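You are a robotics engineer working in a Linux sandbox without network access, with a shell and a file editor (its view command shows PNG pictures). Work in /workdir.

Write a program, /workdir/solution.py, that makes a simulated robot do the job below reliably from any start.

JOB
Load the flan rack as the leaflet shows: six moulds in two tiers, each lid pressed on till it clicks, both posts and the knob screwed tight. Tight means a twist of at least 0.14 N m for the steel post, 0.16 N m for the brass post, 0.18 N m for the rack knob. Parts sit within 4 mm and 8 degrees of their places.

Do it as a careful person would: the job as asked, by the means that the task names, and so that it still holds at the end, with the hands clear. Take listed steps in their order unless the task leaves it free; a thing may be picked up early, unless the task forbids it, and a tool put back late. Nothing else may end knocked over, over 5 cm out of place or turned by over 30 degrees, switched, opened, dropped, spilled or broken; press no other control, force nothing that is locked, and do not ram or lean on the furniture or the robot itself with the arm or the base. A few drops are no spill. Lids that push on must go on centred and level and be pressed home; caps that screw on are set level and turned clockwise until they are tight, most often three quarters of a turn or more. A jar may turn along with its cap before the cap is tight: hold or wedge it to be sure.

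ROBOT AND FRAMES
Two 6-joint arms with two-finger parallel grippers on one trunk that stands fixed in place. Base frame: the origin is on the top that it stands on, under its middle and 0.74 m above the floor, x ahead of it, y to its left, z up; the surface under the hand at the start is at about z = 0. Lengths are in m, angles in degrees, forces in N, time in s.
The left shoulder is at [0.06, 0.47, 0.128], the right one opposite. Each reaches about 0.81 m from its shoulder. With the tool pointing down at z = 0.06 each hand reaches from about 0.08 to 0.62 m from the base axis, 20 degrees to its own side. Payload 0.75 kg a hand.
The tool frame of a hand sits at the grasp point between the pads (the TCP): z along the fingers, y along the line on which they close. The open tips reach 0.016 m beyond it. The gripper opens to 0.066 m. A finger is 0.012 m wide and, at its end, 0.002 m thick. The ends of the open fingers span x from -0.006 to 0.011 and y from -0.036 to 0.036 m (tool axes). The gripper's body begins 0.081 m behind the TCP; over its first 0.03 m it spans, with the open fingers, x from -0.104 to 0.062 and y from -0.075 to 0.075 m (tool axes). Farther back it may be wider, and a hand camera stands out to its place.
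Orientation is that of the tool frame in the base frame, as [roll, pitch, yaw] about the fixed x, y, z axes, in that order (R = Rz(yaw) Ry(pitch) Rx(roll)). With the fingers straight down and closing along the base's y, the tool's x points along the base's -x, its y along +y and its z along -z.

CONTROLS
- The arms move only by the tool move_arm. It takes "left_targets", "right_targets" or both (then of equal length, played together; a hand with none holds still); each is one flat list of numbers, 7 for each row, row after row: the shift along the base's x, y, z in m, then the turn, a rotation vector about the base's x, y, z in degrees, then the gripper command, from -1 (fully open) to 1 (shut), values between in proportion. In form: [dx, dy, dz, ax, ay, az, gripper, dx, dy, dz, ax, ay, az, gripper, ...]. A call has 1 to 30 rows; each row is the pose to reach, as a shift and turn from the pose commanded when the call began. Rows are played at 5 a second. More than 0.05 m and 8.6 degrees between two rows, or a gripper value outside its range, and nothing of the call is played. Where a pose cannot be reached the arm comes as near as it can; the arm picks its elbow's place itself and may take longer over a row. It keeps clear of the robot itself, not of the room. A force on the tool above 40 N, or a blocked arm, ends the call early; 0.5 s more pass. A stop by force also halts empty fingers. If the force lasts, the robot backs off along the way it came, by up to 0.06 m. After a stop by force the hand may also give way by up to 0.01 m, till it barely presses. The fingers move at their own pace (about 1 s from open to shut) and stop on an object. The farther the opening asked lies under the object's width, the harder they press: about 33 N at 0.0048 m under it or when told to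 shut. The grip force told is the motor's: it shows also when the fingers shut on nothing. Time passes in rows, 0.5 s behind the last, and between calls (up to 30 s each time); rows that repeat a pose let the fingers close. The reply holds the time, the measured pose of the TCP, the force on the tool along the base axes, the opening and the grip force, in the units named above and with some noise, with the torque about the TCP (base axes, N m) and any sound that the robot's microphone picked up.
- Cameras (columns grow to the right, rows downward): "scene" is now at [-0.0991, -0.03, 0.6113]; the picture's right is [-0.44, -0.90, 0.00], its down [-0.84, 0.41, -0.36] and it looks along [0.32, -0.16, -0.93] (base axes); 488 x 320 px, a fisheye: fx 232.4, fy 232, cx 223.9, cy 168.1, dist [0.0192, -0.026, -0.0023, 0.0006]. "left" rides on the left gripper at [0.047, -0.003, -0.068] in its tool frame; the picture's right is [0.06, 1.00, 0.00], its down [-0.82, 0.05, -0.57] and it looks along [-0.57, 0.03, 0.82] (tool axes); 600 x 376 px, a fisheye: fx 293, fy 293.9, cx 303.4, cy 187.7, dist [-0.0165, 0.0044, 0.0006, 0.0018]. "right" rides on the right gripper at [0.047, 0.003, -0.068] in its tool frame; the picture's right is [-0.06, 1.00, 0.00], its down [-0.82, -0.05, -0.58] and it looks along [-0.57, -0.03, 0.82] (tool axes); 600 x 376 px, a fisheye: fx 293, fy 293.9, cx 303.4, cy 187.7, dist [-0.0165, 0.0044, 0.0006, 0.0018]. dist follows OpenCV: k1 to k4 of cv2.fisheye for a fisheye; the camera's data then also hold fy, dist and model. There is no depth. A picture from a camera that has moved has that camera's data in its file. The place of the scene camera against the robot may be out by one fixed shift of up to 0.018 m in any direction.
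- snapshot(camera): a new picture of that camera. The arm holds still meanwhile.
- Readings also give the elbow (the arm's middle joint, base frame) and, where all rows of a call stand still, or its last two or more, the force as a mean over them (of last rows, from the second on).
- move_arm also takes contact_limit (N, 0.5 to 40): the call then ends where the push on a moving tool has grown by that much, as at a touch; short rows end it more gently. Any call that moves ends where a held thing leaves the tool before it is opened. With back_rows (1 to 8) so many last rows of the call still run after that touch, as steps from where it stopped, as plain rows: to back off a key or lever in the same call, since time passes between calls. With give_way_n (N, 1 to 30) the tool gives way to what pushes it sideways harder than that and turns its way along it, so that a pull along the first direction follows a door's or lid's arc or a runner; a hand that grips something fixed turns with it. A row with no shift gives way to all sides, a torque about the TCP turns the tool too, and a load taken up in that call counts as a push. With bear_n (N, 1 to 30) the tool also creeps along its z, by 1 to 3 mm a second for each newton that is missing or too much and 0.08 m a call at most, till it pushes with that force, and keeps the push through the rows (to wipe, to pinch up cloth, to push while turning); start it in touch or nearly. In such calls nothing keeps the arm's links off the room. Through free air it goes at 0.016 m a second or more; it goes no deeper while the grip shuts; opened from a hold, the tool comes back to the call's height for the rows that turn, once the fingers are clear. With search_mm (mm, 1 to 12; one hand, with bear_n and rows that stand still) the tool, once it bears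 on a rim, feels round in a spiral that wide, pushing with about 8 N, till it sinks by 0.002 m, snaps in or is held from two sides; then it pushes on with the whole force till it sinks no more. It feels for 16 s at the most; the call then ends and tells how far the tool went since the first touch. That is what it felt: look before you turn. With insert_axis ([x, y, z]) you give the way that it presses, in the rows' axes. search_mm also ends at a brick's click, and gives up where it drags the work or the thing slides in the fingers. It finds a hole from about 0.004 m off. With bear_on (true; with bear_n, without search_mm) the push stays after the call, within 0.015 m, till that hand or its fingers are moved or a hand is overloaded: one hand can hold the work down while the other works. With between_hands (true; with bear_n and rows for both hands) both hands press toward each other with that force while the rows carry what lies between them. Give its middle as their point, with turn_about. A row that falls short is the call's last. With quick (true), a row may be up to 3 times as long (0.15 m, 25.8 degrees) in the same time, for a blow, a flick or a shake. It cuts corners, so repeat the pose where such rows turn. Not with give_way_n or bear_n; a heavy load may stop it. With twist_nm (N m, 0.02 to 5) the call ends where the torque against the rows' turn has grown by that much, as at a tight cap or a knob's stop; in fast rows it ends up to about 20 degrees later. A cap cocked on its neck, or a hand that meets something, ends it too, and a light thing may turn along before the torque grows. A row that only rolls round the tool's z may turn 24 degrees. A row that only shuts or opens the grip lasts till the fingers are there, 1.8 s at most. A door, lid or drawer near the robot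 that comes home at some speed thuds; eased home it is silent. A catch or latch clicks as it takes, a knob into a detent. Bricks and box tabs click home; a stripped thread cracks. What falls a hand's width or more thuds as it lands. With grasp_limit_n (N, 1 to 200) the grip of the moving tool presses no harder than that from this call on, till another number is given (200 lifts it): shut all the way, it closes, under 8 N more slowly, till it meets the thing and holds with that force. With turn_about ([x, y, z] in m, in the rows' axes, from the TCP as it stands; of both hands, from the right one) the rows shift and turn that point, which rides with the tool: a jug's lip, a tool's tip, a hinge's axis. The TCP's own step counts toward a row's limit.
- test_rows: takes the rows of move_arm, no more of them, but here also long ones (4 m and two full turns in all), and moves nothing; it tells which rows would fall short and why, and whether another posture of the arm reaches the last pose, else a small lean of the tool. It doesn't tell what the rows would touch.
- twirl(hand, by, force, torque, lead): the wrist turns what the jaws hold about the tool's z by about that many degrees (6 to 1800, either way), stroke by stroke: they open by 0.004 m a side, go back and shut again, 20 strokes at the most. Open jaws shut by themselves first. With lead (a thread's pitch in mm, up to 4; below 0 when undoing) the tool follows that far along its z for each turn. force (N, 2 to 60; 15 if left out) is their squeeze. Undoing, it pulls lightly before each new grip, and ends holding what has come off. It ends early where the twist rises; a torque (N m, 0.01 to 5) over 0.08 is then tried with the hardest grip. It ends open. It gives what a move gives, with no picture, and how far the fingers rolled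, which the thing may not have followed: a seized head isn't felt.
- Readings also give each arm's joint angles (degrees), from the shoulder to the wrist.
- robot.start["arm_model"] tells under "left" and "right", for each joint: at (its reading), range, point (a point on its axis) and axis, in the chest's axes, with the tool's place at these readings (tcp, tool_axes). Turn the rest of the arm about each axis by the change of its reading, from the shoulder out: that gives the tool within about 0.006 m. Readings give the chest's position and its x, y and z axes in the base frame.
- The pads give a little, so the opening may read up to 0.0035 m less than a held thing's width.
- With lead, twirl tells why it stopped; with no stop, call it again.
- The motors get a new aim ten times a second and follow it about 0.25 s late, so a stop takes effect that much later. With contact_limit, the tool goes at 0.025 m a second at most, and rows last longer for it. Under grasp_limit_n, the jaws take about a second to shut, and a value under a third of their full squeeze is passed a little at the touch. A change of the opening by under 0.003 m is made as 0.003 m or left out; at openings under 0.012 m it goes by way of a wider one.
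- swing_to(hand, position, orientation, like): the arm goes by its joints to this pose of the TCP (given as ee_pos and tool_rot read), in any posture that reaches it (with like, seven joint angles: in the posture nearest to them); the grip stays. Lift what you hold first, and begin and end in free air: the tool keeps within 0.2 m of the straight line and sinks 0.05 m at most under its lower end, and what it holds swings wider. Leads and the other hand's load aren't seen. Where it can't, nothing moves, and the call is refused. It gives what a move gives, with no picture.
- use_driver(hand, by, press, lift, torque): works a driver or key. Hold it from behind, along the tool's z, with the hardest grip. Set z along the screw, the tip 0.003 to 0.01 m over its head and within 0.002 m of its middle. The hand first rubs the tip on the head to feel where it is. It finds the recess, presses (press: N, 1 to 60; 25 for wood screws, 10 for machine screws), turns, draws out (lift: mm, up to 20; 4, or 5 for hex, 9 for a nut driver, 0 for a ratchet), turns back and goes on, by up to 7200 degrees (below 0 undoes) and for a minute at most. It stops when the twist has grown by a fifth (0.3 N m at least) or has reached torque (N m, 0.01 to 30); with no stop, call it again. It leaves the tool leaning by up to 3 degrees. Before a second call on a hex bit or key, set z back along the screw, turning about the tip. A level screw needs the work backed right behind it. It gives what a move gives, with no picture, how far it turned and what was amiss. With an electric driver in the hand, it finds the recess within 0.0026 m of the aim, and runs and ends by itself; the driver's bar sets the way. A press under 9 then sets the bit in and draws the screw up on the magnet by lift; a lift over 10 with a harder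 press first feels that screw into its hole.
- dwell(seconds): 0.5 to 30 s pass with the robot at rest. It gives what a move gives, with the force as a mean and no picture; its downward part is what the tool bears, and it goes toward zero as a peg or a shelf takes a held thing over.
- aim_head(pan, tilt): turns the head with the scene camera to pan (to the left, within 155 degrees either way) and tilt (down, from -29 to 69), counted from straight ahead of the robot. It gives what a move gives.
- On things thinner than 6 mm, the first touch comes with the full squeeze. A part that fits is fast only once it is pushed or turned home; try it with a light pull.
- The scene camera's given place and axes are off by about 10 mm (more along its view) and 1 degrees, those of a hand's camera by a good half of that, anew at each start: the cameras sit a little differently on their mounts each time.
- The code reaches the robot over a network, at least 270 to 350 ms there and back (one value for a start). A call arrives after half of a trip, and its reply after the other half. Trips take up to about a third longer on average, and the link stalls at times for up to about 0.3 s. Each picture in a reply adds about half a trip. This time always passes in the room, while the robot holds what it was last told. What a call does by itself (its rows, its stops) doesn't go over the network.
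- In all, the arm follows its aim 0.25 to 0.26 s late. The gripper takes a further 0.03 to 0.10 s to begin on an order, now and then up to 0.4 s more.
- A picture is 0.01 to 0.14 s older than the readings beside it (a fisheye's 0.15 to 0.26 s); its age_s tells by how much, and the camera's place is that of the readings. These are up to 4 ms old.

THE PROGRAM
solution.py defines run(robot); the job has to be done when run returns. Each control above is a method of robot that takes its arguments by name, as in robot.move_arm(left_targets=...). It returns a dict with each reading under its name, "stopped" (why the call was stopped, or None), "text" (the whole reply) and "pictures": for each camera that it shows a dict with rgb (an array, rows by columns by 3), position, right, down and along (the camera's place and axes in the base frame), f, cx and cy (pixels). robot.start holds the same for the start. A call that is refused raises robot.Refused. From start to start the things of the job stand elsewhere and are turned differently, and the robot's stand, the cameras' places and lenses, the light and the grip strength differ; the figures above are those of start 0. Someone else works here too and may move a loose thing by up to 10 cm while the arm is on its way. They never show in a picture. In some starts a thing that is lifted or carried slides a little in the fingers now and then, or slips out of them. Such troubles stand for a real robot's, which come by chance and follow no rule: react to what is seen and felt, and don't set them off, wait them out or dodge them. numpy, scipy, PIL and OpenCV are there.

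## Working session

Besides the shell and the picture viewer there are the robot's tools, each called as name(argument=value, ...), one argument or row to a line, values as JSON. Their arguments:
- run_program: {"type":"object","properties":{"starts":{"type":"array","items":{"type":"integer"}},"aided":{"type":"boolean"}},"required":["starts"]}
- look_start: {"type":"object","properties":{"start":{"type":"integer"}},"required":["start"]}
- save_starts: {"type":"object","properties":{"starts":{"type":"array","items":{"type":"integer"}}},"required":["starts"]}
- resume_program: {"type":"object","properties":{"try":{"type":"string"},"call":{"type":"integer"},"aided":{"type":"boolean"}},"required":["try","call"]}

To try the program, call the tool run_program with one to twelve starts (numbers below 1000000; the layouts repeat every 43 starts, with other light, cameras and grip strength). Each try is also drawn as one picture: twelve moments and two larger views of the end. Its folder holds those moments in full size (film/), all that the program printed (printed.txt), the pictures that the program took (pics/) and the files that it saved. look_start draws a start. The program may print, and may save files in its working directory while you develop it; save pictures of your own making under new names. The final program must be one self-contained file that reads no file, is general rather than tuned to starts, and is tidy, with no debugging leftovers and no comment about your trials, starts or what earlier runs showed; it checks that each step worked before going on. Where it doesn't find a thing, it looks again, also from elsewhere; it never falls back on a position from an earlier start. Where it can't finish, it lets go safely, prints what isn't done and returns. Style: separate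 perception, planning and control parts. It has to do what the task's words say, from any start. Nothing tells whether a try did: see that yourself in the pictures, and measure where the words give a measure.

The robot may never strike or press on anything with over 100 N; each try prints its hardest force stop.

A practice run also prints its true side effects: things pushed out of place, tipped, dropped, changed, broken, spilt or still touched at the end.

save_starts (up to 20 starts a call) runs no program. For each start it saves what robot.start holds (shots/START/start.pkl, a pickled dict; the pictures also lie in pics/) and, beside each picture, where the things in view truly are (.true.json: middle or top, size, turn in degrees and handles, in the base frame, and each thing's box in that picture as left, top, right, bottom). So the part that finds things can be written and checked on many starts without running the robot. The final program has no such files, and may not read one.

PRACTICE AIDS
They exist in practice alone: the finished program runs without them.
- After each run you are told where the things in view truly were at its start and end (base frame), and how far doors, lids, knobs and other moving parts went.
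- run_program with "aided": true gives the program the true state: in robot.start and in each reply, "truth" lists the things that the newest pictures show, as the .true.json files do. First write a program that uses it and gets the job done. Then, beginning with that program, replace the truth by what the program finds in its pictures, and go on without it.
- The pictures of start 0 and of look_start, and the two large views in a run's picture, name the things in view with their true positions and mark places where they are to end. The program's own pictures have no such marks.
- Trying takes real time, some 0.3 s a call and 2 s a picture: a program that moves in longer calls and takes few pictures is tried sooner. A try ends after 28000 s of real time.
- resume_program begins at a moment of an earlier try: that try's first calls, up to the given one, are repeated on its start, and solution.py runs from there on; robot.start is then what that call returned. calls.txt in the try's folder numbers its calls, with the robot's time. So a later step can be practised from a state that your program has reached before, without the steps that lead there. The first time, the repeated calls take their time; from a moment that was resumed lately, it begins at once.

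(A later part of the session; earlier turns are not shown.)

View /workdir/start0/pics/000_scene.png

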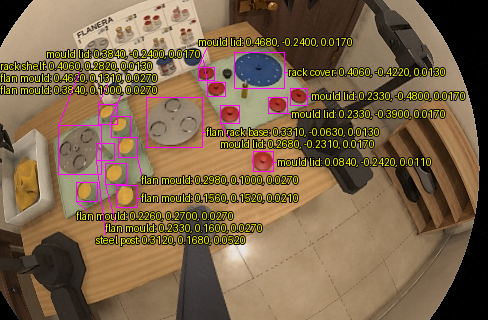

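```bash
cd /workdir && ls runs && cat my/fits.py my/draw.py my/cal.py my/t5.py my/mont.py && cat > /tmp/q.py <<'E'
import pickle,sys,re
def load(path):
    out=[]
    with open(path,'rb') as f:
        while True:
            try: x=pickle.load(f)
            except Exception: return out
            out+= x if isinstance(x,list) else [x]
PL=re.compile(r"^(t|(left|right)_[a-z_ ]+|chest \w+|head pan, tilt|(left|right) joints allow.*?):")
L=load('runs/008_start1/log.pkl')
for l in L:
    if l['kind']=='call' and l['name']=='move_arm':
        r=l['r']; kw={k:v for k,v in l['kw'].items() if 'targets' not in k}
        ex=[x for x in r['text'].split('\n') if x.strip() and not PL.match(x)]
        if ex or r.get('heard') or 'bear_n' in kw: print(l['n'],kw,r['stopped'],r.get('heard'),ex)
print([k for k in L[-1]['r'].keys()] if 'r' in L[-1] else '')
E
python /tmp/q.py
```

```text
002_start1
003_start1
004_start1
004_start2
005_start1
006_start1
007_start1
008_start1
009_start0
009_start11
009_start12
009_start14
009_start16
009_start18
009_start2
009_start3
009_start4
009_start5
009_start7
009_start9
import sys,pickle; sys.path.insert(0,'/workdir/my')
from draw import *
KINDS={k.name:k for k in (RINGED,BASE,SHELF,COVER,MOULD,LID,STEEL,BRASS,KNOB)}
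def unpack(p): return dict(p,rgb=cv2.imdecode(p['rgb'],1) if p['rgb'].ndim<3 else p['rgb'])
def data_of(C,n): return unpack(list(C[n]['r']['pictures'].values())[0])
def load(run):
    L=[]
    with open(f'/workdir/runs/{run}/log.pkl','rb') as f:
        while True:
            try: x=pickle.load(f)
            except Exception: break
            L+=x if isinstance(x,list) else [x]
    return L,{l['n']:l for l in L if l['kind']=='call'}
def pic_of(C,l):
    p=Picture(data_of(C,l['shot'])); p.pose=l['cam']
    if l['hand']: hide_fingers(p,l['hand'][1],l['hand'][2])
    return p
def full(p,fits,label,zoom=1.3):
    im=cv2.resize(np.ascontiguousarray(p.rgb[...,::-1]*(1-.3*(p.hidden>0)[...,None]*np.array([1,1,0],np.float32))),None,fx=zoom,fy=zoom,interpolation=cv2.INTER_CUBIC).clip(0,255)
    im=(255*(im/255)**.8).astype(np.uint8)
    for l,col in zip(fits,[(255,255,0),(255,0,255),(0,255,0),(0,255,255)]*9):
        T=l['fit'][0]; eye=p.pose[:3,3]
        for e in KINDS[l['name']].edges(apply(inverse(T),eye)):
            if len(e.points):
                P=apply(T,e.points); P=P[~behind(eye,P,l['blockers'])]
                for u in (p.project(P)+.5)*zoom-.5: cv2.circle(im,tuple(u.round().astype(int).clip(-9999,9999).tolist()),1,col,-1)
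    cv2.putText(im,label+' '+' '.join('%.2f'%l['fit'][1] for l in fits),(4,16),0,.55,(0,255,255),2)
    return im
if __name__=='__main__':
    L,C=load(sys.argv[1]); ims=[]
    for n in map(int,sys.argv[2].split(',')):
        F=[l for l in L if l['kind']=='fit' and l['shot']==n]
        if F: ims.append(full(pic_of(C,F[0]),F,str(n),float(sys.argv[4]) if len(sys.argv)>4 else 1.1))
        else: ims.append(full(Picture(data_of(C,n)),[],str(n),float(sys.argv[4]) if len(sys.argv)>4 else 1.1))
    sheet(ims,int(sys.argv[3]) if len(sys.argv)>3 else 3)
from core import *
def overlay(p,items,half=70,zoom=4,label='',at=None):
    k,T=items[0]
    ctr=p.project(T[:3,3]+T[:3,2]*k.solids[-1][2]*.6).round().astype(int) if at is None else np.array(at)
    w=half
    rgb=p.rgb*(1-.35*(p.hidden>0)[...,None]*np.array([0,1,1],np.float32))
    im=cv2.resize(cv2.getRectSubPix(rgb[...,::-1].astype(np.float32).copy(),(2*w+1,2*w+1),tuple(map(float,ctr))),None,fx=zoom,fy=zoom,interpolation=cv2.INTER_CUBIC).clip(0,255)
    im=(255*(im/255)**.75).astype(np.uint8)
    for (k,T),col in zip(items,[(255,255,0),(255,0,255),(0,255,0),(0,255,255)]*5):
        for e in k.edges(apply(inverse(T),p.pose[:3,3])):
            if len(e.points):
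                for u in (p.project(apply(T,e.points))-ctr+w+.5)*zoom-.5: cv2.circle(im,tuple(u.round().astype(int).tolist()),1,col,-1)
    cv2.putText(im,label,(4,16),0,.5,(0,255,255),2)
    return im
def sheet(ims,cols,out='/workdir/my/a.png'):
    h=max(i.shape[0] for i in ims); w=max(i.shape[1] for i in ims)
    ims=[cv2.copyMakeBorder(i,0,h-i.shape[0],0,w-i.shape[1],0) for i in ims]
    while len(ims)%cols: ims.append(0*ims[0])
    cv2.imwrite(out,np.vstack([np.hstack(ims[i:i+cols]) for i in range(0,len(ims),cols)]))
import sys; sys.path.insert(0,'/workdir/my')
from fits import *
import core
np.set_printoptions(precision=1,suppress=True,linewidth=200)
class Fake:
    def __init__(s,L): s.start=dict(L[0]['r'],pictures={k:unpack(p) for k,p in L[0]['r']['pictures'].items()})
def views(L,C,side):
    A=Arm(Fake(L),side); out=[]
    for n,l in C.items():
        if side+'_ee_pos' in l['r']: A.read(l['r'])
        if l['name']=='snapshot' and l['kw']['camera']==side: out.append((n,A.q.copy(),A.gap,data_of(C,n)))
    return A,out
if __name__=='__main__':
    ims=[]
    for s in (0,2,3,4):
        L,C=load('009_start%d'%s); A,V=views(L,C,'left')
        for n,*_ in V[7:10]:
            F=[l for l in L if l['kind']=='fit' and l['shot']==n]
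            ims.append(full(pic_of(C,F[0]),F,str(n),.8))
    sheet(ims,4)
import sys,time; sys.path.insert(0,'/workdir/my')
from cal import *
np.set_printoptions(precision=1)
D=pickle.load(open('/workdir/my/survey.pkl','rb'))
def pics(s,sel=None):
    P=[]
    for i,(d,tool,mount,gap) in enumerate(D[s]['pics']):
        if i%12<7:
            p=Picture(d); p.camera=i//12; p.pose=tool@mount; hide_fingers(p,tool,gap); P.append(p)
    return P
NAMES={COVER:'rack cover',SHELF:'rack shelf',MOULD:'flan mould',LID:'mould lid',STEEL:'steel post'}
def truths(s,k):
    T=D[s]['truth']
    if k in NAMES: return [np.array(t['centre']) for t in T if t['name']==NAMES[k]]
    dy=[t['centre'][1]-.168 for t in T if t['name']=='steel post'][0]
    return [np.array([.312,-.304+dy,0])] if k is BRASS else []

if __name__=='__main__':
  ims=[]
  for s in D:
    P=pics(s); t0=time.time(); o=[]; things=[Thing(BASE,D[s]['base'])]; G=None
    for p in P: hide_things(p,things)
    for k,n in ((COVER,1),(SHELF,1),(MOULD,6),(LID,6),(KNOB,1),(BRASS,1),(STEEL,1)):
        if k is KNOB: G=Ground(P,things)
        sc=likeness(P,k,TABLE)
        if G: sc=sc*grown(G.table,-8*MM)
        pk=peaks(sc,TABLE,1.5*k.solids[0][0]+.01,n+2)
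        T=truths(s,k)
        err=[min([flat_distance(a,t) for t in T]+[9])*1000 for a,_ in pk]
        if G: o.append('%s %.2f/%.2f%s e%s'%(k.name[:2],pk[n-1][1],pk[n][1],('(%.2f,%.2f)'%tuple(pk[n][0][:2]) if pk[n][1]>.7*pk[n-1][1] else ''),'%d'%max(err[:n]) if T else '(%.2f,%.2f)'%tuple(pk[0][0][:2])))
        new=[Thing(k,upright(a+.003*UP)) for a,_ in pk[:n]]; things+=new
        for p in P: hide_things(p,new)
    print(s,'%.0fs'%(time.time()-t0),' | '.join(o))
    im=np.zeros(TABLE.shape+(3,),np.uint8); im[G.table]=(90,90,90); im[G.wood]=(60,130,190); im[G.tray]=(120,190,120); im[G.foreign]=(200,60,60)
    for t in things: im[TABLE.disc(t.position,t.radius)]=(0,0,255) if G.level(t) else (255,255,255)
    ims.append(cv2.resize(im[::-1,::-1],None,fx=.6,fy=.6,interpolation=cv2.INTER_AREA))
  sheet(ims,4)
import sys, cv2, numpy as np
def mont(files, out, cols=2, scale=1.5):
    ims=[cv2.imread(f) for f in files]
    ims=[cv2.resize(i,None,fx=scale,fy=scale,interpolation=cv2.INTER_CUBIC) for i in ims]
    for i,f in zip(ims,files): cv2.putText(i,f.split('/')[-1],(5,18),0,0.6,(0,255,255),2)
    h=max(i.shape[0] for i in ims); w=max(i.shape[1] for i in ims)
    ims=[cv2.copyMakeBorder(i,0,h-i.shape[0],0,w-i.shape[1],0) for i in ims]
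    while len(ims)%cols: ims.append(np.zeros_like(ims[0]))
    cv2.imwrite(out,np.vstack([np.hstack(ims[i:i+cols]) for i in range(0,len(ims),cols)]))
if __name__=='__main__':
    mont(sys.argv[4:],sys.argv[1],int(sys.argv[2]),float(sys.argv[3]))
175 {} None snap ['heard: snap']
198 {'bear_n': 6, 'insert_axis': [0, 0, -1]} None None []
199 {'bear_n': 12, 'insert_axis': [0, 0, -1]} None snap ['heard: snap']
200 {'bear_n': 20, 'insert_axis': [0, 0, -1]} None None []
201 {'bear_n': 28, 'insert_axis': [0, 0, -1]} None None []
221 {'bear_n': 6, 'insert_axis': [0, 0, -1]} None None []
222 {'bear_n': 12, 'insert_axis': [0, 0, -1]} None snap ['heard: snap']
223 {'bear_n': 20, 'insert_axis': [0, 0, -1]} None None []
224 {'bear_n': 28, 'insert_axis': [0, 0, -1]} None None []
394 {'bear_n': 8, 'insert_axis': [0, 0, -1], 'search_mm': 5} stopped in row 3 (left hand): it sank and bears again, or is held from two sides; the commanded pose is now the measured one None ['the left tool went since the first touch: [-0.0003, 0.0003, -0.0233]', 'stopped in row 3 (left hand): it sank and bears again, or is held from two sides; the commanded pose is now the measured one']
['stopped', 'text', 'taken', 'truth', 'pictures']
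```

```bash
cd /workdir && grep -n "\[(" runs/008_start1/printed.txt | sed 's/np.float64//g' | cut -c1-220 | grep -v truth | head -40; grep -n "stroke" runs/008_start1/printed.txt | cut -c1-200 | head -20
```

```text
2:   [(0.16, (0.9)), (0.08, (0.6)), (0.14, (0.7)), (0.15, (0.7))]
8:   [(0.14, (0.8)), (0.17, (0.8)), (0.17, (1.2)), (0.16, (1.0)), (0.12, (0.8)), (0.11, (1.1)), (0.1, (0.5))]
14:   [(0.15, (0.7)), (0.13, (0.9)), (0.14, (1.3)), (0.1, (0.6)), (0.15, (1.1)), (0.09, (0.9)), (0.1, (0.6))]
20:   [(0.17, (0.4)), (0.18, (0.4)), (0.17, (1.3)), (0.14, (1.3)), (0.09, (1.2)), (0.13, (0.8)), (0.11, (0.5))]
26:   [(0.13, (0.4)), (0.12, (0.9)), (0.15, (1.2)), (0.13, (1.3)), (0.12, (1.5)), (0.07, (1.1)), (0.07, (0.4))]
32:   [(0.15, (0.2)), (0.15, (0.8)), (0.17, (1.4)), (0.2, (1.8)), (0.23, (2.0)), (0.18, (1.3)), (0.25, (0.7))]
38:   [(0.22, (0.3)), (0.32, (1.1)), (0.31, (1.7)), (0.29, (2.1)), (0.21, (2.1)), (0.19, (1.5)), (0.26, (0.2))]
44:   [(0.25, (0.1)), (0.27, (0.9)), (0.27, (2.0)), (0.28, (2.5))]
50:   [(0.39, (0.3)), (0.38, (1.2))]
87:   [(0.11, (2.1)), (0.14, (1.6)), (0.09, (0.8)), (0.18, (0.2))]
93:   [(0.14, (-0.3)), (0.11, (0.8)), (0.13, (1.4)), (0.15, (2.1)), (0.09, (2.2)), (0.09, (1.3)), (0.08, (0.6))]
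99:   [(0.14, (-0.4)), (0.16, (1.0)), (0.15, (1.3)), (0.09, (2.1)), (0.1, (1.9)), (0.11, (1.5)), (0.11, (0.2))]
105:   [(0.11, (-0.0)), (0.16, (0.8)), (0.18, (1.8)), (0.15, (2.4)), (0.09, (2.5)), (0.09, (1.7)), (0.12, (0.3))]
111:   [(0.16, (-0.1)), (0.12, (0.9)), (0.15, (1.8)), (0.11, (2.4)), (0.12, (2.5)), (0.08, (1.5)), (0.11, (0.2))]
117:   [(0.21, (-0.1)), (0.13, (0.6)), (0.16, (2.0)), (0.14, (2.6)), (0.19, (2.7)), (0.25, (1.8)), (0.18, (0.4))]
123:   [(0.27, (-0.1)), (0.24, (0.9)), (0.23, (2.3)), (0.18, (2.8)), (0.22, (2.8)), (0.25, (1.8)), (0.25, (-0.0))]
129:   [(0.26, (-0.2)), (0.27, (0.9)), (0.24, (2.4)), (0.2, (3.0)), (0.22, (3.1)), (0.27, (2.4)), (0.25, (0.1))]
135:   [(0.24, (-0.2)), (0.28, (1.2)), (0.24, (2.4)), (0.23, (3.3)), (0.22, (3.5)), (0.22, (2.3)), (0.28, (0.1))]
141:   [(0.2, (-0.3)), (0.24, (0.9)), (0.24, (2.4)), (0.21, (3.2)), (0.26, (3.2)), (0.25, (2.1)), (0.18, (-0.3))]
3:#277    stroke [-0.9 -3.6  1.9] [   1.    -2.2 -158.9] F [-1.8 -7.2  8.9] M [-0.06, 0.21, 0.15] gap 18.1
9:#288    stroke [-0.3 -2.   0.8] [   0.9   -1.1 -125.8] F [-2.4 -7.9  5.2] M [-0.01, 0.12, 0.1] gap 18.3
15:#299    stroke [-0.6 -1.2 -0.2] [   1.4   -1.3 -125.4] F [ 1.1 -2.2  5.9] M [-0.19, 0.2, 0.1] gap 18.3
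21:#310    stroke [-0.5 -1.8 -0.6] [   1.5   -1.3 -125.5] F [-0.7 -5.6  6.3] M [-0.23, 0.26, 0.11] gap 18.3
27:#321    stroke [-0.8 -0.9 -1.1] [   1.9   -1.  -125.5] F [-1.5 -5.8  2.7] M [-0.16, 0.25, 0.07] gap 18.3
33:#332    stroke [-0.7 -2.  -4.4] [   2.1   -1.4 -125. ] F [ 0.9 -2.6  1.4] M [-0.26, 0.16, 0.25] gap 18.6
39:#343    stroke [ 0.  -5.2 -4.3] [   1.9   -1.6 -125.7] F [ -4.4 -11.2   0.5] M [-0.26, 0.14, 0.26] gap 18.5
45:#351    stroke [ 1.7  0.  -2.1] [-0.1  1.5 -4.8] F [ 5.5  2.6  3.8] M [-0.13, -0.01, 0.28] gap 18.8
51:#357    stroke [-5.6  2.3 -4.8] [-2.   2.8 75.8] F [-4.3 -8.6  1. ] M [0.1, -0.06, 0.38] gap 18.3
88:#427    stroke [-3.9 -5.4  2.1] [   4.8   -1.7 -159.4] F [ -7.3 -13.4  10.2] M [0.2, 0.46, 0.18] gap 18.3
94:#438    stroke [-4.6  1.  -9.6] [   3.1   -1.4 -124.4] F [  6.2  11.2   6.8] M [-0.22, 0.34, 0.08] gap 18.2
100:#449    stroke [-4.   0.1 -9.1] [   3.6   -1.6 -124.7] F [  6.5  12.1   6.7] M [-0.22, 0.44, 0.11] gap 18.8
106:#460    stroke [-4.4  0.6 -9.3] [   3.9   -1.3 -124.6] F [ 4.5  8.   5.7] M [-0.2, 0.33, 0.12] gap 18.3
112:#471    stroke [-4.6  0.7 -9.2] [   4.5   -1.2 -124.5] F [ 4.3  6.2  6. ] M [-0.15, 0.34, 0.11] gap 18.5
118:#482    stroke [-0.8 -7.7 -8.9] [   3.9   -2.2 -125. ] F [ 2.4  3.7  8.3] M [-0.26, 0.28, 0.18] gap 18.8
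124:#493    stroke [  3.8 -11.6  -4.2] [   4.6   -2.2 -126. ] F [-0.6 -6.2 10.1] M [-0.03, 0.22, 0.25] gap 15.1
130:#504    stroke [  3.3 -11.9  -4.8] [   4.9   -2.1 -125.8] F [ 1.9 -2.4 12.9] M [-0.13, 0.36, 0.25] gap 15.8
136:#515    stroke [  2.1 -10.5  -5.6] [   5.2   -2.4 -125.3] F [-0.7 -6.3  9.5] M [-0.1, 0.07, 0.28] gap 17.6
142:#526    stroke [  2.9 -11.7  -4.8] [   5.4   -2.1 -126. ] F [-1.7 -8.4  7.9] M [0.0, 0.22, 0.18] gap 16.7
```

```bash
cd /workdir && ls -la runs/008_start1 | head -20; ls runs/*.* 2>/dev/null; tail -3 runs/008_start1/calls.txt; du -sh runs; df -h . | tail -1; python - <<'E'
import pickle
def load(path):
    out=[]
    with open(path,'rb') as f:
        while True:
            try: x=pickle.load(f)
            except Exception: return out
            out+= x if isinstance(x,list) else [x]
L=load('runs/008_start1/log.pkl')
C=[l for l in L if l['kind']=='call']
print(C[-1]['r']['text'][:600]); print(C[-1]['r']['truth'][:3]); print(C[-2]['r']['text']); print(C[-2]['r'].keys())
m=L[0]['r']['arm_model']['left']; print(m['range'], m['axis'])
E
```

```text
total 78396
drwxr-xr-x  4 agent agent     4096 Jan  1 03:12 .
drwxr-xr-x 22 agent agent     4096 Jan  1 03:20 ..
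-rw-r--r--  1 agent agent    11031 Jan  1  1970 calls.txt
drwxr-xr-x  2 agent agent     4096 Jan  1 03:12 film
-rw-r--r--  1 agent agent  1478327 Jan  1  1970 film.png
-rw-r--r--  1 agent agent 78701851 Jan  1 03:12 log.pkl
drwxr-xr-x  2 agent agent     4096 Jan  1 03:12 pics
-rw-r--r--  1 agent agent    12660 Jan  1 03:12 printed.txt
-rw-r--r--  1 agent agent    46751 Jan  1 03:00 solution.py
531 919.6 s move_arm
532 922.1 s move_arm
533 922.4 s snapshot
673M	runs
/dev/vda        252G  2.3G   79G   3% /
taken
[{'name': 'flan rack base', 'centre': [0.325, -0.073, 0.013], 'size': [0.18, 0.18, 0.026], 'yaw': -98.0, 'tilt': 0, 'foot_top_z': [0.0, 0.026]}, {'name': 'flan mould', 'centre': [0.345, -0.125, 0.035], 'size': [0.054, 0.054, 0.042], 'yaw': -46.0, 'tilt': 0, 'foot_top_z': [0.014, 0.056]}, {'name': 'flan mould', 'centre': [0.298, 0.1, 0.027], 'size': [0.054, 0.054, 0.042], 'yaw': -90.0, 'tilt': 0, 'foot_top_z': [0.006, 0.048]}]
t: 922.1
left_ee_pos: [0.2223, 0.3017, 0.1721]
left_tool_rot: [179.6, 1.0, 136.9]
left_contact_force: [1.3, -0.4, -0.4]
left_wrist_torque: [-0.01, 0.04, 0.01]
left_finger_gap: 0.0379
left_grip_force: 0.1
left_joint angles: [46.5, -23.4, 0.0, 124.0, -0.5, 78.5, 3.4]
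left_elbow: [0.0161, 0.5169, 0.4271]
right_ee_pos: [0.3267, -0.0706, 0.1896]
right_tool_rot: [172.6, -3.0, 28.7]
right_contact_force: [-7.2, -11.6, -4.4]
right_wrist_torque: [0.11, -0.13, -0.13]
right_finger_gap: 0.0403
right_grip_force: 0.0
right_joint angles: [59.6, 25.8, 0.0, 61.3, -7.9, 94.0, -149.4]
right_elbow: [0.1529, -0.3111, 0.3721]
right joints allow a turn about the tool's z of: [320.0, -20.0]
chest position: [-0.0001, -0.0002, 0.1279]
chest axes: [[1.0, 0.0, 0.0], [0.0, 1.0, 0.0], [0.0, 0.0, 1.0]]
head pan, tilt: [-18.3, 60.4]
dict_keys(['stopped', 'text', 't', 'left_ee_pos', 'left_tool_rot', 'left_contact_force', 'left_wrist_torque', 'left_finger_gap', 'left_grip_force', 'left_joint angles', 'left_elbow', 'right_ee_pos', 'right_tool_rot', 'right_contact_force', 'right_wrist_torque', 'right_finger_gap', 'right_grip_force', 'right_joint angles', 'right_elbow', "right joints allow a turn about the tool's z of", 'chest position', 'chest axes', 'head pan, tilt', 'truth', 'pictures'])
[[-175.0, 175.0], [-104.0, 70.0], [0.0, 0.0], [2.0, 178.0], [-175.0, 175.0], [-105.0, 126.0], [-175.0, 175.0]] [[0.0, 0.0, -1.0], [0.0056, 1.0, 0.0], [0.0, 0.0, 0.0], [0.0056, 1.0, 0.0], [-0.9827, 0.0055, -0.1851], [0.0052, 1.0, 0.0022], [0.0188, -0.0023, 0.9998]]
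```

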